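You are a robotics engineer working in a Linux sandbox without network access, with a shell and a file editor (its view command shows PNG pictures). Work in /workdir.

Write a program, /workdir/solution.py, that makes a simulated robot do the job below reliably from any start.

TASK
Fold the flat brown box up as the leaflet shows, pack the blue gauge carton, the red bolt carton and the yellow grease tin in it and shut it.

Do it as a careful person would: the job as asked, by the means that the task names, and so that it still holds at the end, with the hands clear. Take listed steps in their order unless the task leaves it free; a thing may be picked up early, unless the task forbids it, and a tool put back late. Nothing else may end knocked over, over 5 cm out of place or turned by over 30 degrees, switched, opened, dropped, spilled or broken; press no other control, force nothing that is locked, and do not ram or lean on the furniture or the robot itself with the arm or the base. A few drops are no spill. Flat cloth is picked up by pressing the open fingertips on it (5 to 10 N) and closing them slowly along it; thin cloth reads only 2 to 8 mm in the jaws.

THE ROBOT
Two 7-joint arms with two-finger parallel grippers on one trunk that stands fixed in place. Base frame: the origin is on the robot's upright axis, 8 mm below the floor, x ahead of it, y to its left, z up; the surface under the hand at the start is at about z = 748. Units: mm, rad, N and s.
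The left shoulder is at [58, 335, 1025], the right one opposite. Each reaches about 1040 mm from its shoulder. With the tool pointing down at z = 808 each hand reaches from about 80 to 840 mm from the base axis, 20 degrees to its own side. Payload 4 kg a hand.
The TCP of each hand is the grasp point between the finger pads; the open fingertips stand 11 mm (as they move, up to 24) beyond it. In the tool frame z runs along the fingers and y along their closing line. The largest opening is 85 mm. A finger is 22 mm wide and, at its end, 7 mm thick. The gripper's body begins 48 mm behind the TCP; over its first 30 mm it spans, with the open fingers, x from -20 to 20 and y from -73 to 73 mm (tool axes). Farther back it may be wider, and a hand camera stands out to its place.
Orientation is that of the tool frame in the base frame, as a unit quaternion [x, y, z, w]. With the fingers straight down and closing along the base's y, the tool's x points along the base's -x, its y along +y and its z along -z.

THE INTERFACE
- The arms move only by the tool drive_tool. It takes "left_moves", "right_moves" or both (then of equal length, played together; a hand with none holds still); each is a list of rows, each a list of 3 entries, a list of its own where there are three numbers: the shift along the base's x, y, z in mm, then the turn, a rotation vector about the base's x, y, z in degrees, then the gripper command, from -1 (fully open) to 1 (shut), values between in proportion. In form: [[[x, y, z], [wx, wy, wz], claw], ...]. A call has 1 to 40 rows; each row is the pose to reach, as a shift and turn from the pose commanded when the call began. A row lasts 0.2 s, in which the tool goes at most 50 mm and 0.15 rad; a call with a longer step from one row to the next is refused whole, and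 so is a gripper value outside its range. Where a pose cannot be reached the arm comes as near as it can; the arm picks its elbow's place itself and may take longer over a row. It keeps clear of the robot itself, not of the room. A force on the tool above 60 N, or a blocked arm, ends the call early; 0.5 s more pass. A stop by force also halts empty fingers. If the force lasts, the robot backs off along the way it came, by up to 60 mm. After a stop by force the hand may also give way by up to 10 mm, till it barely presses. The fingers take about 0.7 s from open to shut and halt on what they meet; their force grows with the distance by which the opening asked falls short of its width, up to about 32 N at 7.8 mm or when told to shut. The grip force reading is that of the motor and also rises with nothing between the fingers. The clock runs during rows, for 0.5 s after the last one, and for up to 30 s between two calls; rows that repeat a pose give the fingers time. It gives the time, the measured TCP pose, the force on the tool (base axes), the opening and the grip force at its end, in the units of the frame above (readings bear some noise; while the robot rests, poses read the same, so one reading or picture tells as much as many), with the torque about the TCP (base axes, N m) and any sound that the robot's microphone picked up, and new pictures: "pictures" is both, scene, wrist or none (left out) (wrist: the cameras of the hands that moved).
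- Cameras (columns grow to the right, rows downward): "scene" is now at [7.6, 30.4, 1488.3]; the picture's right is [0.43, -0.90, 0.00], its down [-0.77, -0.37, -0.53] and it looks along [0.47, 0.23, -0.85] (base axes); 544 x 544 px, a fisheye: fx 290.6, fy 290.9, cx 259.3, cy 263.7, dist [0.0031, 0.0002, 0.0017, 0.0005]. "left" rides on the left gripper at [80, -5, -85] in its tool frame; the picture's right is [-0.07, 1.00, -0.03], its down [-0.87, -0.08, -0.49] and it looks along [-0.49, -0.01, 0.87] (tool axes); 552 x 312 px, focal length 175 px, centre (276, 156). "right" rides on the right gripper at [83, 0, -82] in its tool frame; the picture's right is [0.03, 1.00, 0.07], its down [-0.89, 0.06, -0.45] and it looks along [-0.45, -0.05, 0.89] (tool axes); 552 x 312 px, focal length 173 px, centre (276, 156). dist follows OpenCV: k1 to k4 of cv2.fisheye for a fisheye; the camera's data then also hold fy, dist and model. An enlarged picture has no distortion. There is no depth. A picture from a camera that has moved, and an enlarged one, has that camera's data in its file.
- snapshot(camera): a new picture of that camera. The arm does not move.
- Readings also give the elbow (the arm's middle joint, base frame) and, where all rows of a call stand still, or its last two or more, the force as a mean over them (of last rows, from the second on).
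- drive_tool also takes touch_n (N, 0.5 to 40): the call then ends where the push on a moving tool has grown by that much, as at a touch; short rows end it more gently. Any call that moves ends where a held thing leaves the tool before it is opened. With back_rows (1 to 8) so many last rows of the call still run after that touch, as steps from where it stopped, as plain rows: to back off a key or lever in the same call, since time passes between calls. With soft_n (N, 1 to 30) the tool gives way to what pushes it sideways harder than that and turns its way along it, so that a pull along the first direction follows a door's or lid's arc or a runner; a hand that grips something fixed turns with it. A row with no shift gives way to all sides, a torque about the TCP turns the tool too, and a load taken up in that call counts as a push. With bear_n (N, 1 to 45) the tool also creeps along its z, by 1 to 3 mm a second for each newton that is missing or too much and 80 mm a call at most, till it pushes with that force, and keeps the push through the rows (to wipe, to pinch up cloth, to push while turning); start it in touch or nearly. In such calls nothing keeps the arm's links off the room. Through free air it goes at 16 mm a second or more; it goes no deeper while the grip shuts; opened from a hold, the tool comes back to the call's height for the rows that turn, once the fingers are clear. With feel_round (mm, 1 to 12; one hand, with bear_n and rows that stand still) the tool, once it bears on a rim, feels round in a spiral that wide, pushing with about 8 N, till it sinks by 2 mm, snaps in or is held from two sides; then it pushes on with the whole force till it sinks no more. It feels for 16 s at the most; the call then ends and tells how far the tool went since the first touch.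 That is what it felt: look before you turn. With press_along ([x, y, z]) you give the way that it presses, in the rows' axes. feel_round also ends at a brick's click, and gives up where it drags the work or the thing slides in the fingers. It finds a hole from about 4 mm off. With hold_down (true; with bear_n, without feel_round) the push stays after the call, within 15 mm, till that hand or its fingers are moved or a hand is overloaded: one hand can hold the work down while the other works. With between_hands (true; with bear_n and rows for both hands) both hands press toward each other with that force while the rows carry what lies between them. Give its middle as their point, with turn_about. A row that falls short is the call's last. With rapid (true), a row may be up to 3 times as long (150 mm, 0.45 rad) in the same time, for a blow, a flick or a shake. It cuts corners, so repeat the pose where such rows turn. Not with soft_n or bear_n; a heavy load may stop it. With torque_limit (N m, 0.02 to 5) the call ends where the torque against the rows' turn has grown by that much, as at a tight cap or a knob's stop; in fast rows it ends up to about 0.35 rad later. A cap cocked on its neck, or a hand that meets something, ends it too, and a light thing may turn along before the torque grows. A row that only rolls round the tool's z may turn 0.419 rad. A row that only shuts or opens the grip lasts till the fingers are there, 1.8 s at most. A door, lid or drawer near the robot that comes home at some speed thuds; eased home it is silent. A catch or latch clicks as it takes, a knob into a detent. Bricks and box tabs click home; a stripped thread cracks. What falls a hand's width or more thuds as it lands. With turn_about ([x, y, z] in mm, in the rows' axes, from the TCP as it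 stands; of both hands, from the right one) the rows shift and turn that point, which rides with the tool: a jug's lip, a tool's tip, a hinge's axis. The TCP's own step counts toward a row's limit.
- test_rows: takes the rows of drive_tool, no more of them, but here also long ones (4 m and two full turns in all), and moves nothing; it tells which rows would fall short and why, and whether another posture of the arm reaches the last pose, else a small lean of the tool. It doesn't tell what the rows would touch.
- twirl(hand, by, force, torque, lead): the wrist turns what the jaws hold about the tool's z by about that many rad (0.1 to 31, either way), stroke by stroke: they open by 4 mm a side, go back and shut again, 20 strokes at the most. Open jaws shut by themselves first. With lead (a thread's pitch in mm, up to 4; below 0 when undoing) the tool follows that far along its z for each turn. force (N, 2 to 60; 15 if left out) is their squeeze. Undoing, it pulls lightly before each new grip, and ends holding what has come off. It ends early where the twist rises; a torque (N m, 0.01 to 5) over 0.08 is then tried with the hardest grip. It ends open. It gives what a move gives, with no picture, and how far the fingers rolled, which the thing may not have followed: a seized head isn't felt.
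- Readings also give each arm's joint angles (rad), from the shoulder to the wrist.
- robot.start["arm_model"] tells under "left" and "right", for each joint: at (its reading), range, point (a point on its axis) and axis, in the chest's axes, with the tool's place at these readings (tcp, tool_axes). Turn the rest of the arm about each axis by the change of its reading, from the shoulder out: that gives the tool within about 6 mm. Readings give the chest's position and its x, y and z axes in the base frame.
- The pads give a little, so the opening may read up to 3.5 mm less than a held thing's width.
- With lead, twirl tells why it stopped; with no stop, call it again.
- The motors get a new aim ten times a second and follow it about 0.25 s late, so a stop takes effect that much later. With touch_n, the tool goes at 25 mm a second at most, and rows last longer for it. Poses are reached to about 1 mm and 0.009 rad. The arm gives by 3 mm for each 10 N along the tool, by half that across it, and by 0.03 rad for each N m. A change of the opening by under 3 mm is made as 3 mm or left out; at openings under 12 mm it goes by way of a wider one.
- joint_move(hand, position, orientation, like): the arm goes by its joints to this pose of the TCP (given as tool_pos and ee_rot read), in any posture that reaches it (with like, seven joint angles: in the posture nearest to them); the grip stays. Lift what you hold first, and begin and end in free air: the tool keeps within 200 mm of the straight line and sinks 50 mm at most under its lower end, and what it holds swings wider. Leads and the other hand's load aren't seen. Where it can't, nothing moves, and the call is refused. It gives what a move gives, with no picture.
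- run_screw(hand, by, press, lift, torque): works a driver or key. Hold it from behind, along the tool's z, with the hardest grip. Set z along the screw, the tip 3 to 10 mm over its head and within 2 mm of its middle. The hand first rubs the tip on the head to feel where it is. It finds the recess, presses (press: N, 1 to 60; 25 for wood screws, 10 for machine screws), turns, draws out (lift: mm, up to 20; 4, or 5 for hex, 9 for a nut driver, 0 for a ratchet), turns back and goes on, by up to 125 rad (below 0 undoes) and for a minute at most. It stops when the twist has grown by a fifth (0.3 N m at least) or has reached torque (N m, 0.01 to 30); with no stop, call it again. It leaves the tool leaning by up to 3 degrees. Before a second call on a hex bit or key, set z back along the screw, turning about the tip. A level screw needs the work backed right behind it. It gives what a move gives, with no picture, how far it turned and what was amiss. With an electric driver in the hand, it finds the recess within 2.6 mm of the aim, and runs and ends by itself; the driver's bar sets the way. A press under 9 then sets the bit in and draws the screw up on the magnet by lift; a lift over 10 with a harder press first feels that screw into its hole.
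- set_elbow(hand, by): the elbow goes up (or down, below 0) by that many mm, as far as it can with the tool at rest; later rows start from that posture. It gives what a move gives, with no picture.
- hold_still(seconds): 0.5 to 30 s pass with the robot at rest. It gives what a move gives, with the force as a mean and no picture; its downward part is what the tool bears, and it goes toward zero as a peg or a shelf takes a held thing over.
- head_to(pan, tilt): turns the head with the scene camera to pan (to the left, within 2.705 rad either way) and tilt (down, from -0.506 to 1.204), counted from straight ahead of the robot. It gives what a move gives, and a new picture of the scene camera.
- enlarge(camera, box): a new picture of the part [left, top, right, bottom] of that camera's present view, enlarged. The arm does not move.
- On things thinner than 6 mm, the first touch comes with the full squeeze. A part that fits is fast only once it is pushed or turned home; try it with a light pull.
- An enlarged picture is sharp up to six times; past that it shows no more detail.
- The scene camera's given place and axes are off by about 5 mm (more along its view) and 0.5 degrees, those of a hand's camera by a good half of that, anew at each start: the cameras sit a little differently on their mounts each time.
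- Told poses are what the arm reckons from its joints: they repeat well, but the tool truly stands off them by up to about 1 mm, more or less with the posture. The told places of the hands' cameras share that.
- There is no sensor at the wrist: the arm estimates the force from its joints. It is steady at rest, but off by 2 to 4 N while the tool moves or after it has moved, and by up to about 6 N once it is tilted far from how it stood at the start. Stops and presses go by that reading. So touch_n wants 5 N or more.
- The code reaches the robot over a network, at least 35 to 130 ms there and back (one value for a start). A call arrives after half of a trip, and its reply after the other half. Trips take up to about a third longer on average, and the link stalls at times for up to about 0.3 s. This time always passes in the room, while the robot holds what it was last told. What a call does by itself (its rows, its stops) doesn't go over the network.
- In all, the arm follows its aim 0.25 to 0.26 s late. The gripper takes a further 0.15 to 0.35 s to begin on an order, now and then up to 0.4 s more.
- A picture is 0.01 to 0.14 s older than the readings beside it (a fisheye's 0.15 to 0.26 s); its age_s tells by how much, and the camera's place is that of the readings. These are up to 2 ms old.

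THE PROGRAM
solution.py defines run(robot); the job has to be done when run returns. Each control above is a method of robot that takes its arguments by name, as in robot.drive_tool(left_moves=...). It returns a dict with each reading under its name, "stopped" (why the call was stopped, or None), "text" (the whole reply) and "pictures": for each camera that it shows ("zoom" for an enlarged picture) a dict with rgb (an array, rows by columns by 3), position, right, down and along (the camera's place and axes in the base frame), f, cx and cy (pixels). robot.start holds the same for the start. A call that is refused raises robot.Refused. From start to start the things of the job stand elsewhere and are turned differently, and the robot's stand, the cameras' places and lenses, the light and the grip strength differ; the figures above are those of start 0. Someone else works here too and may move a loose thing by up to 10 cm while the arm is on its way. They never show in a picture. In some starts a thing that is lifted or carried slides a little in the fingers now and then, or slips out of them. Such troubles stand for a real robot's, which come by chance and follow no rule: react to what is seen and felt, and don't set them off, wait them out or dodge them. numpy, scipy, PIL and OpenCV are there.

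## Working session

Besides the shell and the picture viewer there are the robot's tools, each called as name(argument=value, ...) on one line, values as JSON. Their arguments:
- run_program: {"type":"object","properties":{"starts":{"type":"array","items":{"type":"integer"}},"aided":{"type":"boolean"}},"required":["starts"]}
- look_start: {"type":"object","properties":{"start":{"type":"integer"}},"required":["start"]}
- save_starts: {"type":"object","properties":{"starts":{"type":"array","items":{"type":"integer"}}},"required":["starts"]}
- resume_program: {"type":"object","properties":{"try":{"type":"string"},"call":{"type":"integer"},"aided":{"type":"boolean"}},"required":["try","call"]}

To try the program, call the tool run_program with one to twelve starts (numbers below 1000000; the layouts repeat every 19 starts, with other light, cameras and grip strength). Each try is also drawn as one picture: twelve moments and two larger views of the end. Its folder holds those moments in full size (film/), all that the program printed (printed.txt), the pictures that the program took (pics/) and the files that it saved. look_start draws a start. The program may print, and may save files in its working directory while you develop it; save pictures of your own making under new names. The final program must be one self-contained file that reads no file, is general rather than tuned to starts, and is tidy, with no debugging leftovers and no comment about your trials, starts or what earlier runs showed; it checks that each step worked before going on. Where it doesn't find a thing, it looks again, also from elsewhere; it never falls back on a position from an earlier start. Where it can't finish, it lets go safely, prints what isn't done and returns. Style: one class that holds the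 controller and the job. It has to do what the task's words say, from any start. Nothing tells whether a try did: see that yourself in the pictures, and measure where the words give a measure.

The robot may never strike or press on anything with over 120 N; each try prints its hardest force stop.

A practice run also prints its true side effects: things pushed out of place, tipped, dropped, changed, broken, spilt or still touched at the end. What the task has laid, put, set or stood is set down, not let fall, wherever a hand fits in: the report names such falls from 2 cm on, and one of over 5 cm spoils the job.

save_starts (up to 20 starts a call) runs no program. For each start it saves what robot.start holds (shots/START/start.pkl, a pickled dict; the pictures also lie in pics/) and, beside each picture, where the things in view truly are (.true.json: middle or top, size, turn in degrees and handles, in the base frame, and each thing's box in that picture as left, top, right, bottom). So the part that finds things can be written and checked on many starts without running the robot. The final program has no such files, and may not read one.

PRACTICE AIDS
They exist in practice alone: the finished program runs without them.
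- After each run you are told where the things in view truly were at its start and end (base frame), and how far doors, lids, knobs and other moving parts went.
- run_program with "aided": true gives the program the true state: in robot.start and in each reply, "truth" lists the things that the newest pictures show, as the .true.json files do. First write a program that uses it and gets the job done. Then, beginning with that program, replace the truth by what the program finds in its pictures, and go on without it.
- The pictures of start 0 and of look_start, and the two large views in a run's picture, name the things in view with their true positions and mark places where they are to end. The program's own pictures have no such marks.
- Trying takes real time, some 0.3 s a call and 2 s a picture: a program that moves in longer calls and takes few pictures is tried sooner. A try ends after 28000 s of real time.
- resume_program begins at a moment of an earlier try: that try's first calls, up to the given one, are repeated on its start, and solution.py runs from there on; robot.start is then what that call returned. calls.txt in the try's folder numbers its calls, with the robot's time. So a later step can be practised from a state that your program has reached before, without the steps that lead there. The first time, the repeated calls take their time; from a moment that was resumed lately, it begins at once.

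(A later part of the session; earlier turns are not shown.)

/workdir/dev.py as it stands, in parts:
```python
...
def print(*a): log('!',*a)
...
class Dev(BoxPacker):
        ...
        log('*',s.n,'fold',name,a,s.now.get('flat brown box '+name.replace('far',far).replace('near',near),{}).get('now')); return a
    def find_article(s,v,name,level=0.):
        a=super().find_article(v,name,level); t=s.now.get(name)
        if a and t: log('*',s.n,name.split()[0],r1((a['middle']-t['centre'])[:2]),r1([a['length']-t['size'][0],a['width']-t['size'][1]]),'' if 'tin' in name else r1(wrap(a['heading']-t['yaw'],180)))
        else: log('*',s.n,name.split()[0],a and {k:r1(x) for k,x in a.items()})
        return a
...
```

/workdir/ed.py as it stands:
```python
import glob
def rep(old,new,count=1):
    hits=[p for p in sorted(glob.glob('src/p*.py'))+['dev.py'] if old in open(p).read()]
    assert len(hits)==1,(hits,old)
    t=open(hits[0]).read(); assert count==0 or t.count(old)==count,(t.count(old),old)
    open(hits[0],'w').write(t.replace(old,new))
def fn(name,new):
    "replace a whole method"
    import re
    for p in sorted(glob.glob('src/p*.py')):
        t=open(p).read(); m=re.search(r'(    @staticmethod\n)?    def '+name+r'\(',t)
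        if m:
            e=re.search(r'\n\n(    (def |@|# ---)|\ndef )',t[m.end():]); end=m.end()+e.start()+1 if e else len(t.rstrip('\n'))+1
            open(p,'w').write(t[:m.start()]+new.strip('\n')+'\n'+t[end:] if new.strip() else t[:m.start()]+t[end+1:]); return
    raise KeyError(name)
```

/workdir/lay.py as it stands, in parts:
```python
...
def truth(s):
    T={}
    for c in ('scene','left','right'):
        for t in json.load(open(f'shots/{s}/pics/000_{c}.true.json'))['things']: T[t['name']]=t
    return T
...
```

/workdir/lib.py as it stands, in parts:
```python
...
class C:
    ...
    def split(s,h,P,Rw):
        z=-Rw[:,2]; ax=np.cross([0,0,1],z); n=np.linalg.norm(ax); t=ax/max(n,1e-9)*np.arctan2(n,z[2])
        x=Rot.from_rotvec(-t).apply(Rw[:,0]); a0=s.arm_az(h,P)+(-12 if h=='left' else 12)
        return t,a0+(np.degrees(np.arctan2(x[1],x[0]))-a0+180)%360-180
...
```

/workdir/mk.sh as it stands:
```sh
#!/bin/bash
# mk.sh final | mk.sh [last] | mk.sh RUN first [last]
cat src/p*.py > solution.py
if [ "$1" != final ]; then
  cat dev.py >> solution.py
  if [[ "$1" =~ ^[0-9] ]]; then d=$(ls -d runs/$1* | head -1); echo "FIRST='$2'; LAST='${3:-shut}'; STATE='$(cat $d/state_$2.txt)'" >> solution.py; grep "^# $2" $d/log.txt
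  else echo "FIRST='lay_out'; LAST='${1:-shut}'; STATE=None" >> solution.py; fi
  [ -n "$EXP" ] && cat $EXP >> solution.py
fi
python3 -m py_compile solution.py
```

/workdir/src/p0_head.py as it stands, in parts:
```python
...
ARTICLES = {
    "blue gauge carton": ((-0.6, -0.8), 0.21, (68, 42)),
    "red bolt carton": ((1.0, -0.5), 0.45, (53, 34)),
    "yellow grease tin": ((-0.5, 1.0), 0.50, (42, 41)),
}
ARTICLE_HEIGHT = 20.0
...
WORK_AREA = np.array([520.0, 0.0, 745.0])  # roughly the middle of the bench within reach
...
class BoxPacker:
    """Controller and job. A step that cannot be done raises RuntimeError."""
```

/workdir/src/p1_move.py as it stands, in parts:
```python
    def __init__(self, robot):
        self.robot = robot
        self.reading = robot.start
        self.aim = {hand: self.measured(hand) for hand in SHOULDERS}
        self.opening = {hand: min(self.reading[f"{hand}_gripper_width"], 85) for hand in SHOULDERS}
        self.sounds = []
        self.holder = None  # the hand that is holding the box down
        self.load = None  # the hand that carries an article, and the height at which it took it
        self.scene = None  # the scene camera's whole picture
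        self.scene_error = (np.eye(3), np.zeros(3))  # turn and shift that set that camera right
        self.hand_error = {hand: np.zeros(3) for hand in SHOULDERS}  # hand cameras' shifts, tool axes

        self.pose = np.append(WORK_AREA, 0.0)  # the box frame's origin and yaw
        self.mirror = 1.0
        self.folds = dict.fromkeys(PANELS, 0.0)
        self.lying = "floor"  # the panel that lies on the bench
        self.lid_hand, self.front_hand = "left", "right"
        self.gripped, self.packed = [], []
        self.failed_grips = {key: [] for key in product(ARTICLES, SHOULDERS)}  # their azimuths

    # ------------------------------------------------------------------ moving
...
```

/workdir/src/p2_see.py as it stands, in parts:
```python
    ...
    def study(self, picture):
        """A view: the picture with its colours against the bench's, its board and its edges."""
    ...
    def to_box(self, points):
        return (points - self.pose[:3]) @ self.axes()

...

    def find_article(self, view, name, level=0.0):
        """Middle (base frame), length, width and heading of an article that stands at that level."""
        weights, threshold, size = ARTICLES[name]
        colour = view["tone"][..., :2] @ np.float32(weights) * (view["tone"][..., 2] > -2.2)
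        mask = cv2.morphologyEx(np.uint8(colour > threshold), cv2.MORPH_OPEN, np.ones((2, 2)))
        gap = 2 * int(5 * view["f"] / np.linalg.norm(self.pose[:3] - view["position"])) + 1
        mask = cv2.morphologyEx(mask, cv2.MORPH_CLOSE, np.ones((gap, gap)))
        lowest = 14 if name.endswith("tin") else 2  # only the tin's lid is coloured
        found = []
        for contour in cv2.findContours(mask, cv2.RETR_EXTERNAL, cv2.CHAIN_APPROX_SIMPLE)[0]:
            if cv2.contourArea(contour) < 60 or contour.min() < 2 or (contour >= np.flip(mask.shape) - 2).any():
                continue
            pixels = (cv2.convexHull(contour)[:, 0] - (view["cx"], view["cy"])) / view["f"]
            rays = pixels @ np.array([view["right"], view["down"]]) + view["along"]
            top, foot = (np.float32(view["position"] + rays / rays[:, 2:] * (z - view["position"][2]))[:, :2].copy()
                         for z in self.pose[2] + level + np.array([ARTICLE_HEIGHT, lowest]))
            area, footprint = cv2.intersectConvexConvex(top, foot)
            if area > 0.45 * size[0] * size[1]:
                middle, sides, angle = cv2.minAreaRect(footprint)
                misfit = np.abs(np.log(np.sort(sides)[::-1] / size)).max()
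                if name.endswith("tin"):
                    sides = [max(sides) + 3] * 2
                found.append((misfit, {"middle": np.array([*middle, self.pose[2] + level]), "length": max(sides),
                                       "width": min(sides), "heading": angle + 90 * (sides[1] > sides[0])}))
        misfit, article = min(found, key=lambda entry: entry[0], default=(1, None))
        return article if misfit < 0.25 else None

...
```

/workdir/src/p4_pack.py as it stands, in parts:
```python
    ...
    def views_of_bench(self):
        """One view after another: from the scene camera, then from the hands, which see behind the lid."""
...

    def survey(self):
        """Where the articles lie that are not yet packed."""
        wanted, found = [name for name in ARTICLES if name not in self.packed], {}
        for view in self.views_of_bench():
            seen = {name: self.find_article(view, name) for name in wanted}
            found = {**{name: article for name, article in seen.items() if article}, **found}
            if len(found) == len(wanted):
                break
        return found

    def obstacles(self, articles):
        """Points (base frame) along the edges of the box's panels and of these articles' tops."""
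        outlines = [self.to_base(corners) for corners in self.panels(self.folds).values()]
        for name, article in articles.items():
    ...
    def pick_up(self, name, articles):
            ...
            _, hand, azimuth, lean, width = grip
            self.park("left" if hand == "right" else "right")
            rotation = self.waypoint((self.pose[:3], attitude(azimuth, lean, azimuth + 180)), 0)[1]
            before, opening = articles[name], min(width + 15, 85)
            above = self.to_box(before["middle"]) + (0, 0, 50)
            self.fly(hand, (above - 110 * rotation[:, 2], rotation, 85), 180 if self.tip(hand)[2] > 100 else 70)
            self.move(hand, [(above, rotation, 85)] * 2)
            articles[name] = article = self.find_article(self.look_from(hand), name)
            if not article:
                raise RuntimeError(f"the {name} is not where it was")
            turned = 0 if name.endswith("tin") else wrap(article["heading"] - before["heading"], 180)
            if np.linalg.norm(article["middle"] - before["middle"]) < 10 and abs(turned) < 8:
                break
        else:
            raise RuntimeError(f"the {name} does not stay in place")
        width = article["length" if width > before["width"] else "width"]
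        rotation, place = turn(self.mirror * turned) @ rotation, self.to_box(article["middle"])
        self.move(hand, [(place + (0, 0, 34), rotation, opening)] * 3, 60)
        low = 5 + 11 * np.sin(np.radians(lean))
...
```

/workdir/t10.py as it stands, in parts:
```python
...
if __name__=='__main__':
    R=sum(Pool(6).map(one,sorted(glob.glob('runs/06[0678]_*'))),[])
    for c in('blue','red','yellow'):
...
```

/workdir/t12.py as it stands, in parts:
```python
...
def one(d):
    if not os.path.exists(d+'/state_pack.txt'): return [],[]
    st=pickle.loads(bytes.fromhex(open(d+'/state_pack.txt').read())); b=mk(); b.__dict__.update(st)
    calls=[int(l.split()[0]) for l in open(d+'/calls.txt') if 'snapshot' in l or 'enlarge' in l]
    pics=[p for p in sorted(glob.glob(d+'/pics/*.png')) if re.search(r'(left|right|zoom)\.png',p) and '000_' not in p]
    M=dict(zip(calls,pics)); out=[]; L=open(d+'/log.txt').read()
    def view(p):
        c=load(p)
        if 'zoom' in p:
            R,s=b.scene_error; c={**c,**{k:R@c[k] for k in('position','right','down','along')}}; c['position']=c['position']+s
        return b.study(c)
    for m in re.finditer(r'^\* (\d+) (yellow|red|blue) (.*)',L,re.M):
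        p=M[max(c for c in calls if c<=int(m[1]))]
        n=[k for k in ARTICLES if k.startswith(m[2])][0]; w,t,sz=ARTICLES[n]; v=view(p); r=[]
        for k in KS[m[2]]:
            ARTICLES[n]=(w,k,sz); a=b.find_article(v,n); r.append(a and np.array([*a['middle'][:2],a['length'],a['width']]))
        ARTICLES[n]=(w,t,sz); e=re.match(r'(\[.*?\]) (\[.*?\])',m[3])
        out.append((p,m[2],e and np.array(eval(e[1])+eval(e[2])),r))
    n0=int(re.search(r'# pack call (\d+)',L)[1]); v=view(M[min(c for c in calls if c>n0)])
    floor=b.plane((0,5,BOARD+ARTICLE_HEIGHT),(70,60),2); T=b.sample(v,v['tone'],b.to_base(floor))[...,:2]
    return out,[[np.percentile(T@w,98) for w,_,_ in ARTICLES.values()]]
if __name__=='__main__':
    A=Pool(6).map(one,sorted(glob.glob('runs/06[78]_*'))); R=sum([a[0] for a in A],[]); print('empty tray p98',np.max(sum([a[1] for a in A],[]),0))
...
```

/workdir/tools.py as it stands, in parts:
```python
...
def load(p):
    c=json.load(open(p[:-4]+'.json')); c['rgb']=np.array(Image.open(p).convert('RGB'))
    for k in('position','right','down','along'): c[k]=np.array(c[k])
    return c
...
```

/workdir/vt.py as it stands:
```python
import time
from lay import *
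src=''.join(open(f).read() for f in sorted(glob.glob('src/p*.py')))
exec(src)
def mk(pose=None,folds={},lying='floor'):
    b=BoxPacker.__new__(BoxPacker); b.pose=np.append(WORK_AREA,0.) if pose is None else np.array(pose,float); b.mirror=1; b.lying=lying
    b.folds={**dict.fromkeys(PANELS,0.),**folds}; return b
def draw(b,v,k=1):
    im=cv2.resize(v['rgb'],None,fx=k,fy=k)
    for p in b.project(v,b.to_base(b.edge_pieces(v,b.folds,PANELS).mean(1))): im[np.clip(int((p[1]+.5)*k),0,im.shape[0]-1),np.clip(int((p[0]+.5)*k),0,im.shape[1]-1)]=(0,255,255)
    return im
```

```bash
cd /workdir && python3 - <<'EOF'
from ed import *
rep('((1.0, -0.5), 0.45, (53, 34))','((1.0, -0.5), 0.40, (54, 35))')
rep('((-0.5, 1.0), 0.50, (42, 41))','((-0.5, 1.0), 0.34, (44, 43))')
rep('((-0.6, -0.8), 0.21, (68, 42))','((-0.6, -0.8), 0.20, (68, 44))')
rep('sides = [max(sides) + 3] * 2','sides = [max(sides) + 1] * 2')
EOF
python3 t5.py 066 067 068 > after.txt; diff before.txt after.txt | grep '^>'; grep -n -E "^\* [0-9]+ (red|blue|yellow) \[-?[0-9]{2,}|^\* [0-9]+ (red|blue|yellow) \[[-0-9.]+,-?[0-9]{2,}|^\* [0-9]+ (red|blue|yellow) \{" runs/06[0678]_*/log.txt | cut -c1-200
cat > t13.py <<'EOF'
# false sightings: in the last zoom views nothing but clutter is on the bench; in the first view of each run the articles are known
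from vt import *
import re,pickle,os
from multiprocessing import Pool
src2=src.replace('''        misfit, article = min(found, key=lambda entry: entry[0], default=(1, None))
        return article if misfit < 0.25 else None''','        return found'); exec(src2)
def one(d):
    if not os.path.exists(d+'/state_pack.txt'): return []
    st=pickle.loads(bytes.fromhex(open(d+'/state_pack.txt').read())); b=BoxPacker.__new__(BoxPacker); b.__dict__.update(st); out=[]
    s=int(d.split('start')[1])%19; T={**truth(s+38),**truth(s+19),**truth(s)}
    for p in sorted(glob.glob(d+'/pics/*.png')):
        if 'scene' in p: continue
        c=load(p)
        if 'zoom' in p and abs(c['f']-load(sorted(glob.glob(d+'/pics/*zoom.png'))[-1])['f'])<60: continue
        v=b.study(c)
        for n in ARTICLES:
            for m,a in b.find_article(v,n):
                if m<0.3 and n in T and np.linalg.norm((a['middle']-T[n]['centre'])[:2])>110 and np.abs(b.to_box(a['middle'])[:2]).max()>85:
                    near=min(T,key=lambda k:np.linalg.norm((a['middle']-T[k].get('centre',[0,0,0]))[:2])); out.append(f"{p[5:]} {n[:4]} {m:.2f} {a['middle'][:2].round()} {near}")
    return out
if __name__=='__main__':
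    print('\n'.join(sum(Pool(6).map(one,sorted(glob.glob('runs/06[0678]_*'))),[])))
EOF
python3 t13.py
```

```text
> 5 [444, -8, 8] was [436.0,0.0,739.8,4.0]
> 6 [484, -24, -4] was [484.0,-16.0,743.5,-4.0]
> 9 [460, -72, 12] was [468.0,-112.0,738.3,16.0] wing:y17
> 10 [492, 24, 0] was [492.0,16.0,730.8,-0.0]
> 11 [420, -24, 8] was [420.0,-24.0,743.5,4.0] wing:b18 blank:y20
> 11 [428, -16, 8] was [404.0,-24.0,743.5,4.0] blank:y15 blank:b18 wing:b20
> 11 [412, -24, 8] was [420.0,-16.0,747.2,8.0]
> 12 [532, 32, 4] was [516.0,0.0,755.4,-4.0] blank:b10
> 13 [540, 0, -16] was [548.0,16.0,751.7,-12.0]
> 15 [428, 8, 360] was [436.0,8.0,757.7,360.0]
runs/060_start13/log.txt:362:* 292 blue [-10.1,-1.5] [-1.9,-7.3] -0.2
runs/060_start13/log.txt:367:* 293 yellow [-10.0,-4.0] [-2.8,-5.4] 
runs/060_start13/log.txt:407:* 326 yellow [-10.5,-3.3] [-4.4,-5.0] 
runs/060_start13/log.txt:448:* 362 yellow [-10.0,-4.0] [-2.8,-5.4] 
runs/060_start13/log.txt:486:* 395 yellow [-10.0,-4.0] [-2.8,-5.4] 
runs/060_start13/log.txt:522:* 428 yellow [-10.2,-3.4] [-3.7,-4.3] 
runs/067_start27/log.txt:307:* 243 red [-190.4,-763.0] [-7.8,-0.6] -37.8
060_start13/pics/000_right.png red  0.29 [ 776. -662.] red tray
060_start17/pics/359_zoom.png red  0.24 [1182. -518.] red tray
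060_start17/pics/421_zoom.png red  0.24 [1182. -515.] red tray
060_start4/pics/064_right.png blue 0.23 [ 58. 498.] flat brown box inside
060_start4/pics/370_zoom.png red  0.04 [675.  32.] flat brown box back wall
060_start4/pics/374_left.png red  0.13 [684.  25.] flat brown box back wall
060_start6/pics/016_left.png red  0.29 [618. 417.] flat brown box lid flap
060_start6/pics/016_left.png yell 0.29 [493. 374.] flat brown box lid flap
060_start6/pics/380_zoom.png red  0.23 [970. 469.] red bolt carton
066_start15/pics/006_zoom.png red  0.28 [ 917. -646.] lantern handle
066_start21/pics/000_right.png red  0.24 [ 743. -572.] red tray
066_start21/pics/006_zoom.png red  0.22 [ 728. -586.] red tray
066_start21/pics/006_zoom.png red  0.18 [ 994. -575.] red tray
066_start21/pics/006_zoom.png red  0.24 [1205. -425.] red tray
066_start8/pics/000_right.png red  0.22 [ 869. -685.] lantern handle
067_start20/pics/006_zoom.png red  0.20 [ 874. -601.] steel knurled nut
067_start27/pics/006_zoom.png red  0.29 [ 578. -592.] lantern handle
067_start27/pics/317_zoom.png blue 0.05 [719. -65.] flat brown box front wall
067_start27/pics/317_zoom.png red  0.23 [1187. -567.] yellow grease tin
067_start27/pics/318_zoom.png blue 0.04 [719. -65.] flat brown box front wall
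067_start27/pics/319_zoom.png blue 0.04 [719. -65.] flat brown box front wall
067_start27/pics/321_left.png blue 0.06 [730. -55.] flat brown box front wall
067_start27/pics/356_zoom.png red  0.20 [1187. -565.] yellow grease tin
068_start38/pics/006_zoom.png red  0.29 [1378. -867.] steel knurled nut
068_start42/pics/355_zoom.png red  0.05 [670.  32.] flat brown box back wall
068_start42/pics/359_left.png red  0.11 [684.  29.] flat brown box back wall
068_start43/pics/000_right.png red  0.03 [ 929. -646.] steel knurled nut
068_start43/pics/006_zoom.png red  0.08 [ 903. -618.] steel knurled nut
068_start43/pics/006_zoom.png red  0.27 [1227. -753.] steel knurled nut
068_start43/pics/016_left.png red  0.21 [ 686. -484.] steel knurled nut
068_start43/pics/285_zoom.png red  0.15 [ 904. -617.] steel knurled nut
068_start44/pics/000_right.png red  0.23 [1224. -737.] red tray
068_start53/pics/006_zoom.png red  0.28 [ 898. -508.] lantern handle
068_start53/pics/006_zoom.png yell 0.19 [1232. -750.] lantern handle
068_start54/pics/325_zoom.png blue 0.05 [659.  84.] flat brown box right side
068_start54/pics/328_left.png blue 0.08 [655.  93.] flat brown box right side
```

```bash
cd /workdir && python3 - <<'EOF'
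from vt import *
import os
P=np.array([t['centre'] for s in range(60) if os.path.exists(f'shots/{s}') for n,t in truth(s).items() if n in ARTICLES])
print(len(P),P.min(0),P.max(0),np.sort(np.linalg.norm(P[:,:2]-WORK_AREA[:2],axis=1))[-10:].round())
EOF
```

```text
180 [ 533. -306.  739.] [840. 334. 760.] [340. 356. 356. 356. 384. 384. 384. 387. 387. 387.]
```

```bash
cd /workdir && cat > e3.py <<'EOF'
from ed import *
rep('''    def find_article(self, view, name, level=0.0):
        """Middle (base frame), length, width and heading of an article that stands at that level."""''','''    def find_article(self, view, name):
        """Middle (base frame), length, width and heading of an article that stands on the bench."""''')
rep('''for z in self.pose[2] + level + np.array([ARTICLE_HEIGHT, lowest]))''','''for z in self.pose[2] + np.array([ARTICLE_HEIGHT, lowest]))''')
rep('''            if area > 0.45 * size[0] * size[1]:''','''            if area > 0.45 * size[0] * size[1] and np.linalg.norm(footprint.mean(0) - WORK_AREA[:2]) < 500:''')
rep('''np.array([*middle, self.pose[2] + level])''','''np.array([*middle, self.pose[2]])''')
rep('''    def find_article(s,v,name,level=0.):
        a=super().find_article(v,name,level);''','''    def find_article(s,v,name):
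        a=super().find_article(v,name);''')
fn('survey','''
    def survey(self):
        """Where the articles lie that are not yet packed; it looks on past a sighting that has misled before."""
        wanted, found = [name for name in ARTICLES if name not in self.packed], {}
        for view in self.views_of_bench():
            seen = {name: self.find_article(view, name) for name in wanted}
            found.update({name: article for name, article in seen.items() if article})
            wanted = [name for name in wanted if name not in found
                      or any(np.linalg.norm(found[name]["middle"] - place) < 15 for place in self.empty_places)]
            if not wanted:
                break
        return found
''')
rep('''            if not article:
                raise RuntimeError(f"the {name} is not where it was")''','''            if not article:
                self.empty_places.append(before["middle"])
                raise RuntimeError(f"the {name} is not where it was")''')
rep('''        self.gripped, self.packed = [], []
''','''        self.gripped, self.packed = [], []
        self.empty_places = []  # where an article seemed to be, but a close look showed none
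''')
EOF
python3 e3.py && ./mk.sh
```

```text
(no output)
```

run_program(starts=[51,54,38,61,66,68,69,63,65,56], aided=true)

```text
start 51: the program ran to its end; ended at 956 s after 368 calls; force stops 0; side effects: none; picture: runs/069_start51/film.png
truly, at the start (base frame, mm): flat brown box middle [634.0, 48.0, 745.0], turned 2.0 degrees; blue gauge carton middle [805.0, 53.0, 753.0], turned 90.0 degrees; flat brown box inside top [634.0, 50.0, 746.0], turned 2.0 degrees; red bolt carton middle [684.0, -208.0, 753.0], turned -9.0 degrees; yellow grease tin middle [840.0, 213.0, 753.0], turned 11.0 degrees; flat brown box left front ear middle [533.0, -54.0, 745.0], turned to -0.0 degrees (shut 90.0, open 0.0); flat brown box inner wall middle [641.0, -100.0, 745.0], turned to 0.0 degrees (shut 90.0, open 0.0); flat brown box wall top middle [639.0, -74.0, 745.0], turned to -0.0 degrees (shut 90.0, open 0.0); flat brown box front wall middle [638.0, -47.0, 745.0], turned to -0.0 degrees (shut 90.0, open 0.0); red tray middle [556.0, -294.0, 759.0], turned -54.0 degrees; flat brown box left side middle [529.0, 44.0, 745.0], turned to -0.0 degrees (shut 90.0, open 0.0); flat brown box left lid wing middle [532.0, 232.0, 745.0], turned to 0.0 degrees (shut 90.0, open 0.0); flat brown box left back ear middle [525.0, 138.0, 745.0], turned to 0.0 degrees (shut 90.0, open 0.0); flat brown box right front ear middle [743.0, -45.0, 745.0], turned to -0.0 degrees (shut 90.0, open 0.0); flat brown box lid middle [626.0, 233.0, 745.0], turned to -0.0 degrees (shut 90.0, open 0.0); flat brown box lid flap middle [623.0, 319.0, 745.0], turned to 0.0 degrees (shut 90.0, open 0.0)
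truly, at the end (base frame, mm): flat brown box middle [532.0, 52.0, 745.0], turned -23.0 degrees; flat brown box inside top [533.0, 54.0, 746.0], turned -23.0 degrees; yellow grease tin middle [551.0, 18.0, 756.0], turned -87.0 degrees; lantern handle middle [522.0, -535.0, 890.0], turned -128.0 degrees; steel knurled nut middle [495.0, -569.0, 881.0], turned -128.0 degrees; lantern hood middle [522.0, -535.0, 845.0], turned -128.0 degrees; orange lantern middle [504.0, -521.0, 817.0], turned -128.0 degrees; red tray middle [556.0, -294.0, 759.0], turned -54.0 degrees; corroded battery middle [402.0, -668.0, 796.0], turned -161.0 degrees; flat brown box left lid wing middle [463.0, 86.0, 774.0], turned to 92.2 degrees (shut 90.0, open 0.0); flat brown box left side middle [457.0, 84.0, 768.0], turned to 89.2 degrees (shut 90.0, open 0.0); flat brown box back wall middle [560.0, 119.0, 768.0], turned to 87.3 degrees (shut 90.0, open 0.0); flat brown box lid middle [535.0, 59.0, 791.0], turned to 92.9 degrees (shut 90.0, open 0.0); yellow towel middle [670.0, 564.0, 768.0], its own corners [[695.0, 567.0, 746.0], [754.0, 607.0, 760.0], [737.0, 610.0, 802.0], [597.0, 427.0, 752.0]], 23% lying open; flat brown box wall top middle [505.0, -11.0, 792.0], turned to 82.9 degrees (shut 90.0, open 0.0); flat brown box left front ear middle [457.0, 10.0, 769.0], turned to 89.6 degrees (shut 90.0, open 0.0)
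truly, parts that move: flat brown box left front ear turns from 90 (shut) to 0 (open) degrees: -0 at the start, -9 to 149.7 on the way, 89.6 at the end; flat brown box inner wall turns from 90 (shut) to 0 (open) degrees: 0 at the start, 0 to 109.7 on the way, 96.1 at the end; flat brown box wall top turns from 90 (shut) to 0 (open) degrees: -0 at the start, -0 to 97.5 on the way, 82.9 at the end; flat brown box front wall turns from 90 (shut) to 0 (open) degrees: -0 at the start, -0 to 90.6 on the way, 89.4 at the end; flat brown box left side turns from 90 (shut) to 0 (open) degrees: -0 at the start, -0 to 138.8 on the way, 89.2 at the end; flat brown box left lid wing turns from 90 (shut) to 0 (open) degrees: 0 at the start, 0 to 155.5 on the way, 92.2 at the end; flat brown box left back ear turns from 90 (shut) to 0 (open) degrees: 0 at the start, -8.9 to 143.1 on the way, 89.5 at the end; flat brown box right front ear turns from 90 (shut) to 0 (open) degrees: -0 at the start, -4 to 138.6 on the way, 89.6 at the end

start 54: the program ran to its end; ended at 955 s after 378 calls; force stops 0; side effects: none; picture: runs/069_start54/film.png
truly, at the start (base frame, mm): flat brown box middle [551.0, 86.0, 751.0], turned -7.0 degrees; blue gauge carton middle [756.0, -86.0, 759.0], turned 86.0 degrees; flat brown box inside top [551.0, 88.0, 752.0], turned -7.0 degrees; red bolt carton middle [720.0, 2.0, 759.0], turned -129.0 degrees; yellow grease tin middle [618.0, -154.0, 758.0], turned 0.0 degrees; red tray middle [534.0, -345.0, 765.0], turned -90.0 degrees; steel knurled nut middle [525.0, -524.0, 887.0], turned -78.0 degrees; flat brown box inner wall middle [534.0, -61.0, 751.0], turned to 0.0 degrees (shut 90.0, open 0.0); flat brown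 box left back ear middle [458.0, 193.0, 751.0], turned to 0.0 degrees (shut 90.0, open 0.0); flat brown box left side middle [447.0, 99.0, 751.0], turned to -0.0 degrees (shut 90.0, open 0.0); flat brown box wall top middle [537.0, -35.0, 751.0], turned to 0.0 degrees (shut 90.0, open 0.0); lantern handle middle [534.0, -566.0, 896.0], turned -78.0 degrees; lantern hood middle [534.0, -566.0, 851.0], turned -78.0 degrees; flat brown box back wall middle [563.0, 181.0, 751.0], turned to 0.0 degrees (shut 90.0, open 0.0); flat brown box front wall middle [540.0, -8.0, 751.0], turned to -0.0 degrees (shut 90.0, open 0.0); flat brown box left lid wing middle [479.0, 284.0, 751.0], turned to 0.0 degrees (shut 90.0, open 0.0)
truly, at the end (base frame, mm): flat brown box middle [507.0, 21.0, 751.0], turned -7.0 degrees; flat brown box inside top [507.0, 22.0, 752.0], turned -7.0 degrees; red bolt carton middle [543.0, 43.0, 762.0], turned 173.0 degrees; yellow grease tin middle [535.0, -4.0, 761.0], turned -111.0 degrees; steel knurled nut middle [525.0, -524.0, 887.0], turned -78.0 degrees; lantern handle middle [534.0, -566.0, 896.0], turned -78.0 degrees; red tray middle [534.0, -345.0, 765.0], turned -90.0 degrees; lantern hood middle [534.0, -566.0, 851.0], turned -78.0 degrees; yellow towel middle [492.0, 521.0, 774.0], its own corners [[515.0, 530.0, 752.0], [563.0, 583.0, 766.0], [546.0, 582.0, 808.0], [452.0, 371.0, 758.0]], 23% lying open; orange lantern middle [511.0, -571.0, 823.0], turned -78.0 degrees; flat brown box left back ear middle [460.0, 95.0, 775.0], turned to 89.4 degrees (shut 90.0, open 0.0); flat brown box back wall middle [515.0, 93.0, 774.0], turned to 87.9 degrees (shut 90.0, open 0.0); flat brown box wall top middle [499.0, -47.0, 798.0], turned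 to 80.1 degrees (shut 90.0, open 0.0); flat brown box left front ear middle [446.0, -41.0, 775.0], turned to 89.6 degrees (shut 90.0, open 0.0); flat brown box front wall middle [498.0, -51.0, 774.0], turned to 89.5 degrees (shut 90.0, open 0.0); flat brown box left lid wing middle [432.0, 33.0, 780.0], turned to 92.3 degrees (shut 90.0, open 0.0)
truly, parts that move: flat brown box inner wall turns from 90 (shut) to 0 (open) degrees: 0 at the start, 0 to 110 on the way, 98.9 at the end; flat brown box left back ear turns from 90 (shut) to 0 (open) degrees: 0 at the start, -9.6 to 146.5 on the way, 89.4 at the end; flat brown box left side turns from 90 (shut) to 0 (open) degrees: -0 at the start, -0 to 139.1 on the way, 89.1 at the end; flat brown box wall top turns from 90 (shut) to 0 (open) degrees: 0 at the start, 0 to 97.9 on the way, 80.1 at the end; flat brown box back wall turns from 90 (shut) to 0 (open) degrees: 0 at the start, -0.7 to 90.6 on the way, 87.9 at the end; flat brown box front wall turns from 90 (shut) to 0 (open) degrees: -0 at the start, -0 to 90.5 on the way, 89.5 at the end; flat brown box left lid wing turns from 90 (shut) to 0 (open) degrees: 0 at the start, 0 to 156.7 on the way, 92.3 at the end; flat brown box lid flap turns from 90 (shut) to 0 (open) degrees: 0 at the start, -1.3 to 111.2 on the way, 87.9 at the end

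start 38: the program ran to its end; ended at 957 s after 365 calls; force stops 0; side effects: none; picture: runs/069_start38/film.png
truly, at the start (base frame, mm): flat brown box middle [502.0, -74.0, 750.0], turned 54.0 degrees; blue gauge carton middle [757.0, -11.0, 759.0], turned 79.0 degrees; flat brown box inside top [501.0, -73.0, 751.0], turned 54.0 degrees; red bolt carton middle [714.0, 164.0, 757.0], turned -166.0 degrees; yellow grease tin middle [756.0, -99.0, 759.0], turned -109.0 degrees; flat brown box right back ear middle [488.0, 67.0, 750.0], turned to 0.0 degrees (shut 90.0, open 0.0); flat brown box right lid wing middle [407.0, 114.0, 750.0], turned to 0.0 degrees (shut 90.0, open 0.0); flat brown box right side middle [564.0, 10.0, 750.0], turned to -0.0 degrees (shut 90.0, open 0.0); flat brown box left front ear middle [518.0, -216.0, 750.0], turned to -0.0 degrees (shut 90.0, open 0.0); flat brown box left side middle [439.0, -159.0, 750.0], turned to 0.0 degrees (shut 90.0, open 0.0); flat brown box back wall middle [425.0, -18.0, 750.0], turned to -0.0 degrees (shut 90.0, open 0.0); flat brown box lid middle [353.0, 36.0, 750.0], turned to -0.0 degrees (shut 90.0, open 0.0); flat brown box lid flap middle [284.0, 87.0, 750.0], turned to -0.0 degrees (shut 90.0, open 0.0); flat brown box front wall middle [579.0, -131.0, 750.0], turned to -0.0 degrees (shut 90.0, open 0.0); flat brown box wall top middle [600.0, -147.0, 750.0], turned to -0.0 degrees (shut 90.0, open 0.0); flat brown box inner wall middle [621.0, -162.0, 750.0], turned to -0.0 degrees (shut 90.0, open 0.0)
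truly, at the end (base frame, mm): flat brown box middle [491.0, -53.0, 750.0], turned -1.0 degrees; flat brown box inside top [491.0, -51.0, 751.0], turned -1.0 degrees; red bolt carton middle [524.0, -26.0, 760.0], turned 179.0 degrees; yellow towel middle [435.0, 496.0, 773.0], its own corners [[457.0, 509.0, 751.0], [495.0, 569.0, 765.0], [479.0, 565.0, 807.0], [421.0, 341.0, 757.0]], 23% lying open; flat brown box wall top middle [490.0, -121.0, 797.0], turned to 82.3 degrees (shut 90.0, open 0.0); flat brown box front wall middle [490.0, -124.0, 774.0], turned to 89.4 degrees (shut 90.0, open 0.0); flat brown box inner wall middle [490.0, -117.0, 775.0], turned to 96.8 degrees (shut 90.0, open 0.0); lantern handle middle [683.0, -539.0, 895.0], turned -129.0 degrees; flat brown box lid flap middle [490.0, -113.0, 777.0], turned to 86.5 degrees (shut 90.0, open 0.0); lantern hood middle [683.0, -539.0, 850.0], turned -129.0 degrees; orange lantern middle [665.0, -525.0, 822.0], turned -129.0 degrees; flat brown box left side middle [409.0, -52.0, 774.0], turned to 89.2 degrees (shut 90.0, open 0.0); red tray middle [701.0, -340.0, 763.0], turned -72.0 degrees; flat brown box left lid wing middle [415.0, -47.0, 779.0], turned to 93.8 degrees (shut 90.0, open 0.0); flat brown box lid middle [491.0, -46.0, 796.0], turned to 93.1 degrees (shut 90.0, open 0.0); flat brown box right lid wing middle [566.0, -49.0, 779.0], turned to 94.6 degrees (shut 90.0, open 0.0)
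truly, parts that move: flat brown box right back ear turns from 90 (shut) to 0 (open) degrees: 0 at the start, -6.8 to 141.1 on the way, 89.5 at the end; flat brown box right lid wing turns from 90 (shut) to 0 (open) degrees: 0 at the start, 0 to 159.8 on the way, 94.6 at the end; flat brown box right side turns from 90 (shut) to 0 (open) degrees: -0 at the start, -0 to 137.8 on the way, 89.2 at the end; flat brown box left front ear turns from 90 (shut) to 0 (open) degrees: -0 at the start, -9.8 to 149 on the way, 89.6 at the end; flat brown box left side turns from 90 (shut) to 0 (open) degrees: 0 at the start, 0 to 139.2 on the way, 89.2 at the end; flat brown box back wall turns from 90 (shut) to 0 (open) degrees: -0 at the start, -0.7 to 90.5 on the way, 87.3 at the end; flat brown box lid turns from 90 (shut) to 0 (open) degrees: -0 at the start, -0.1 to 93.1 on the way, 93.1 at the end; flat brown box lid flap turns from 90 (shut) to 0 (open) degrees: -0 at the start, -2.7 to 100 on the way, 86.5 at the end

start 61: the program ran to its end; ended at 976 s after 387 calls; force stops 0; side effects: none; picture: runs/069_start61/film.png
truly, at the start (base frame, mm): flat brown box middle [583.0, -22.0, 732.0], turned -9.0 degrees; blue gauge carton middle [533.0, -306.0, 741.0], turned 47.0 degrees; flat brown box inside top [584.0, -21.0, 733.0], turned -9.0 degrees; red bolt carton middle [808.0, 43.0, 739.0], turned 78.0 degrees; yellow grease tin middle [779.0, -119.0, 741.0], turned -121.0 degrees; flat brown box inner wall middle [561.0, -169.0, 732.0], turned to 0.0 degrees (shut 90.0, open 0.0); flat brown box wall top middle [565.0, -143.0, 732.0], turned to 0.0 degrees (shut 90.0, open 0.0); flat brown box left lid wing middle [518.0, 178.0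, 732.0], turned to 0.0 degrees (shut 90.0, open 0.0); flat brown box front wall middle [569.0, -116.0, 732.0], turned to -0.0 degrees (shut 90.0, open 0.0); flat brown box left back ear middle [494.0, 87.0, 732.0], turned to 0.0 degrees (shut 90.0, open 0.0); flat brown box lid middle [611.0, 161.0, 732.0], turned to 0.0 degrees (shut 90.0, open 0.0); red tray middle [520.0, -437.0, 746.0], turned -82.0 degrees; flat brown box right front ear middle [673.0, -134.0, 732.0], turned to -0.0 degrees (shut 90.0, open 0.0); flat brown box back wall middle [598.0, 72.0, 732.0], turned to -0.0 degrees (shut 90.0, open 0.0); flat brown box left front ear middle [465.0, -103.0, 732.0], turned to -0.0 degrees (shut 90.0, open 0.0); flat brown box lid flap middle [624.0, 245.0, 732.0], turned to 0.0 degrees (shut 90.0, open 0.0)
truly, at the end (base frame, mm): flat brown box middle [517.0, -47.0, 732.0], turned -8.0 degrees; blue gauge carton middle [486.0, -27.0, 744.0], turned -98.0 degrees; flat brown box inside top [517.0, -46.0, 733.0], turned -8.0 degrees; red bolt carton middle [552.0, -28.0, 742.0], turned 172.0 degrees; red tray middle [520.0, -437.0, 746.0], turned -82.0 degrees; yellow towel middle [584.0, 406.0, 755.0], its own corners [[609.0, 411.0, 733.0], [665.0, 455.0, 747.0], [648.0, 457.0, 789.0], [520.0, 265.0, 739.0]], 23% lying open; steel knurled nut middle [469.0, -678.0, 868.0], turned -133.0 degrees; flat brown box wall top middle [507.0, -115.0, 779.0], turned to 82.0 degrees (shut 90.0, open 0.0); flat brown box front wall middle [506.0, -119.0, 756.0], turned to 89.4 degrees (shut 90.0, open 0.0); flat brown box inner wall middle [507.0, -111.0, 757.0], turned to 97.0 degrees (shut 90.0, open 0.0); flat brown box lid flap middle [508.0, -107.0, 758.0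], turned to 86.1 degrees (shut 90.0, open 0.0); lantern handle middle [440.0, -709.0, 877.0], turned -133.0 degrees; lantern hood middle [440.0, -709.0, 832.0], turned -133.0 degrees; steel knurled nut middle [411.0, -740.0, 868.0], turned -133.0 degrees; orange lantern middle [423.0, -693.0, 804.0], turned -133.0 degrees; flat brown box lid middle [518.0, -40.0, 778.0], turned to 93.5 degrees (shut 90.0, open 0.0)
truly, parts that move: flat brown box inner wall turns from 90 (shut) to 0 (open) degrees: 0 at the start, 0 to 109 on the way, 97 at the end; flat brown box wall top turns from 90 (shut) to 0 (open) degrees: 0 at the start, 0 to 97.4 on the way, 82 at the end; flat brown box left lid wing turns from 90 (shut) to 0 (open) degrees: 0 at the start, 0 to 156 on the way, 92.6 at the end; flat brown box front wall turns from 90 (shut) to 0 (open) degrees: -0 at the start, -0 to 90.2 on the way, 89.4 at the end; flat brown box left back ear turns from 90 (shut) to 0 (open) degrees: 0 at the start, -8.9 to 144.3 on the way, 89.5 at the end; flat brown box lid turns from 90 (shut) to 0 (open) degrees: 0 at the start, -0.2 to 93.5 on the way, 93.5 at the end; flat brown box right front ear turns from 90 (shut) to 0 (open) degrees: -0 at the start, -6.8 to 140.1 on the way, 89.6 at the end; flat brown box back wall turns from 90 (shut) to 0 (open) degrees: -0 at the start, -0.7 to 90.5 on the way, 87.4 at the end

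start 66: the program ran to its end; ended at 949 s after 367 calls; force stops 0; side effects: none; picture: runs/069_start66/film.png
truly, at the start (base frame, mm): flat brown box middle [459.0, -85.0, 733.0], turned 58.0 degrees; blue gauge carton middle [725.0, -19.0, 741.0], turned -154.0 degrees; flat brown box inside top [458.0, -84.0, 735.0], turned 58.0 degrees; red bolt carton middle [752.0, -132.0, 741.0], turned -134.0 degrees; yellow grease tin middle [589.0, 121.0, 741.0], turned -52.0 degrees; flat brown box right back ear middle [435.0, 54.0, 733.0], turned to 0.0 degrees (shut 90.0, open 0.0); flat brown box right side middle [515.0, 4.0, 733.0], turned to -0.0 degrees (shut 90.0, open 0.0); flat brown box left front ear middle [486.0, -226.0, 733.0], turned to -0.0 degrees (shut 90.0, open 0.0); flat brown box right front ear middle [598.0, -48.0, 733.0], turned to -0.0 degrees (shut 90.0, open 0.0); flat brown box right lid wing middle [350.0, 95.0, 733.0], turned to 0.0 degrees (shut 90.0, open 0.0); flat brown box left side middle [403.0, -174.0, 733.0], turned to 0.0 degrees (shut 90.0, open 0.0); flat brown box back wall middle [379.0, -34.0, 733.0], turned to -0.0 degrees (shut 90.0, open 0.0); flat brown box wall top middle [563.0, -150.0, 733.0], turned to -0.0 degrees (shut 90.0, open 0.0); flat brown box front wall middle [540.0, -136.0, 733.0], turned to -0.0 degrees (shut 90.0, open 0.0); flat brown box inner wall middle [585.0, -164.0, 733.0], turned to -0.0 degrees (shut 90.0, open 0.0); steel knurled nut middle [642.0, -562.0, 869.0], turned -35.0 degrees
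truly, at the end (base frame, mm): flat brown box middle [470.0, -172.0, 733.0], turned -7.0 degrees; flat brown box inside top [470.0, -170.0, 735.0], turned -7.0 degrees; yellow grease tin middle [497.0, -200.0, 744.0], turned -106.0 degrees; yellow towel middle [409.0, 422.0, 756.0], its own corners [[431.0, 434.0, 734.0], [471.0, 493.0, 749.0], [454.0, 490.0, 790.0], [393.0, 267.0, 740.0]], 23% lying open; flat brown box wall top middle [461.0, -240.0, 781.0], turned to 81.0 degrees (shut 90.0, open 0.0); flat brown box front wall middle [461.0, -243.0, 757.0], turned to 89.5 degrees (shut 90.0, open 0.0); flat brown box inner wall middle [462.0, -236.0, 758.0], turned to 98.1 degrees (shut 90.0, open 0.0); flat brown box lid flap middle [462.0, -232.0, 759.0], turned to 86.3 degrees (shut 90.0, open 0.0); flat brown box lid middle [470.0, -165.0, 779.0], turned to 93.3 degrees (shut 90.0, open 0.0); flat brown box left lid wing middle [395.0, -159.0, 762.0], turned to 93.6 degrees (shut 90.0, open 0.0); flat brown box left side middle [388.0, -162.0, 757.0], turned to 89.3 degrees (shut 90.0, open 0.0); flat brown box right lid wing middle [546.0, -177.0, 762.0], turned to 92.3 degrees (shut 90.0, open 0.0); flat brown box right side middle [551.0, -182.0, 757.0], turned to 89.3 degrees (shut 90.0, open 0.0); flat brown box left back ear middle [423.0, -97.0, 757.0], turned to 89.5 degrees (shut 90.0, open 0.0); flat brown box back wall middle [478.0, -100.0, 757.0], turned to 87.4 degrees (shut 90.0, open 0.0); red tray middle [687.0, -404.0, 746.0], turned -123.0 degrees
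truly, parts that move: flat brown box right back ear turns from 90 (shut) to 0 (open) degrees: 0 at the start, -6.9 to 139.6 on the way, 89.5 at the end; flat brown box right side turns from 90 (shut) to 0 (open) degrees: -0 at the start, -0 to 137.8 on the way, 89.3 at the end; flat brown box left front ear turns from 90 (shut) to 0 (open) degrees: -0 at the start, -7.8 to 147.9 on the way, 89.6 at the end; flat brown box right front ear turns from 90 (shut) to 0 (open) degrees: -0 at the start, -6.9 to 139.7 on the way, 89.6 at the end; flat brown box right lid wing turns from 90 (shut) to 0 (open) degrees: 0 at the start, 0 to 155.6 on the way, 92.3 at the end; flat brown box left side turns from 90 (shut) to 0 (open) degrees: 0 at the start, 0 to 138.2 on the way, 89.3 at the end; flat brown box back wall turns from 90 (shut) to 0 (open) degrees: -0 at the start, -0.7 to 90.5 on the way, 87.4 at the end; flat brown box wall top turns from 90 (shut) to 0 (open) degrees: -0 at the start, -0 to 97 on the way, 81 at the end

start 68: the program ran to its end; ended at 935 s after 365 calls; force stops 0; side effects: none; picture: runs/069_start68/film.png
truly, at the start (base frame, mm): flat brown box middle [426.0, -10.0, 738.0], turned 38.0 degrees; blue gauge carton middle [577.0, 170.0, 747.0], turned -146.0 degrees; flat brown box inside top [425.0, -9.0, 740.0], turned 38.0 degrees; red bolt carton middle [661.0, 3.0, 747.0], turned -50.0 degrees; yellow grease tin middle [600.0, -130.0, 748.0], turned 173.0 degrees; steel knurled nut middle [520.0, -477.0, 875.0], turned -22.0 degrees; red tray middle [565.0, -314.0, 753.0], turned -122.0 degrees; flat brown box inner wall middle [517.0, -128.0, 738.0], turned to 0.0 degrees (shut 90.0, open 0.0); lantern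 handle middle [559.0, -493.0, 884.0], turned -22.0 degrees; flat brown box left front ear middle [403.0, -152.0, 738.0], turned to -0.0 degrees (shut 90.0, open 0.0); flat brown box wall top middle [501.0, -107.0, 738.0], turned to -0.0 degrees (shut 90.0, open 0.0); flat brown box front wall middle [484.0, -86.0, 738.0], turned to -0.0 degrees (shut 90.0, open 0.0); lantern hood middle [559.0, -493.0, 838.0], turned -22.0 degrees; steel knurled nut middle [599.0, -510.0, 875.0], turned -22.0 degrees; flat brown box right back ear middle [451.0, 129.0, 738.0], turned to 0.0 degrees (shut 90.0, open 0.0); flat brown box right lid wing middle [386.0, 197.0, 738.0], turned to 0.0 degrees (shut 90.0, open 0.0)
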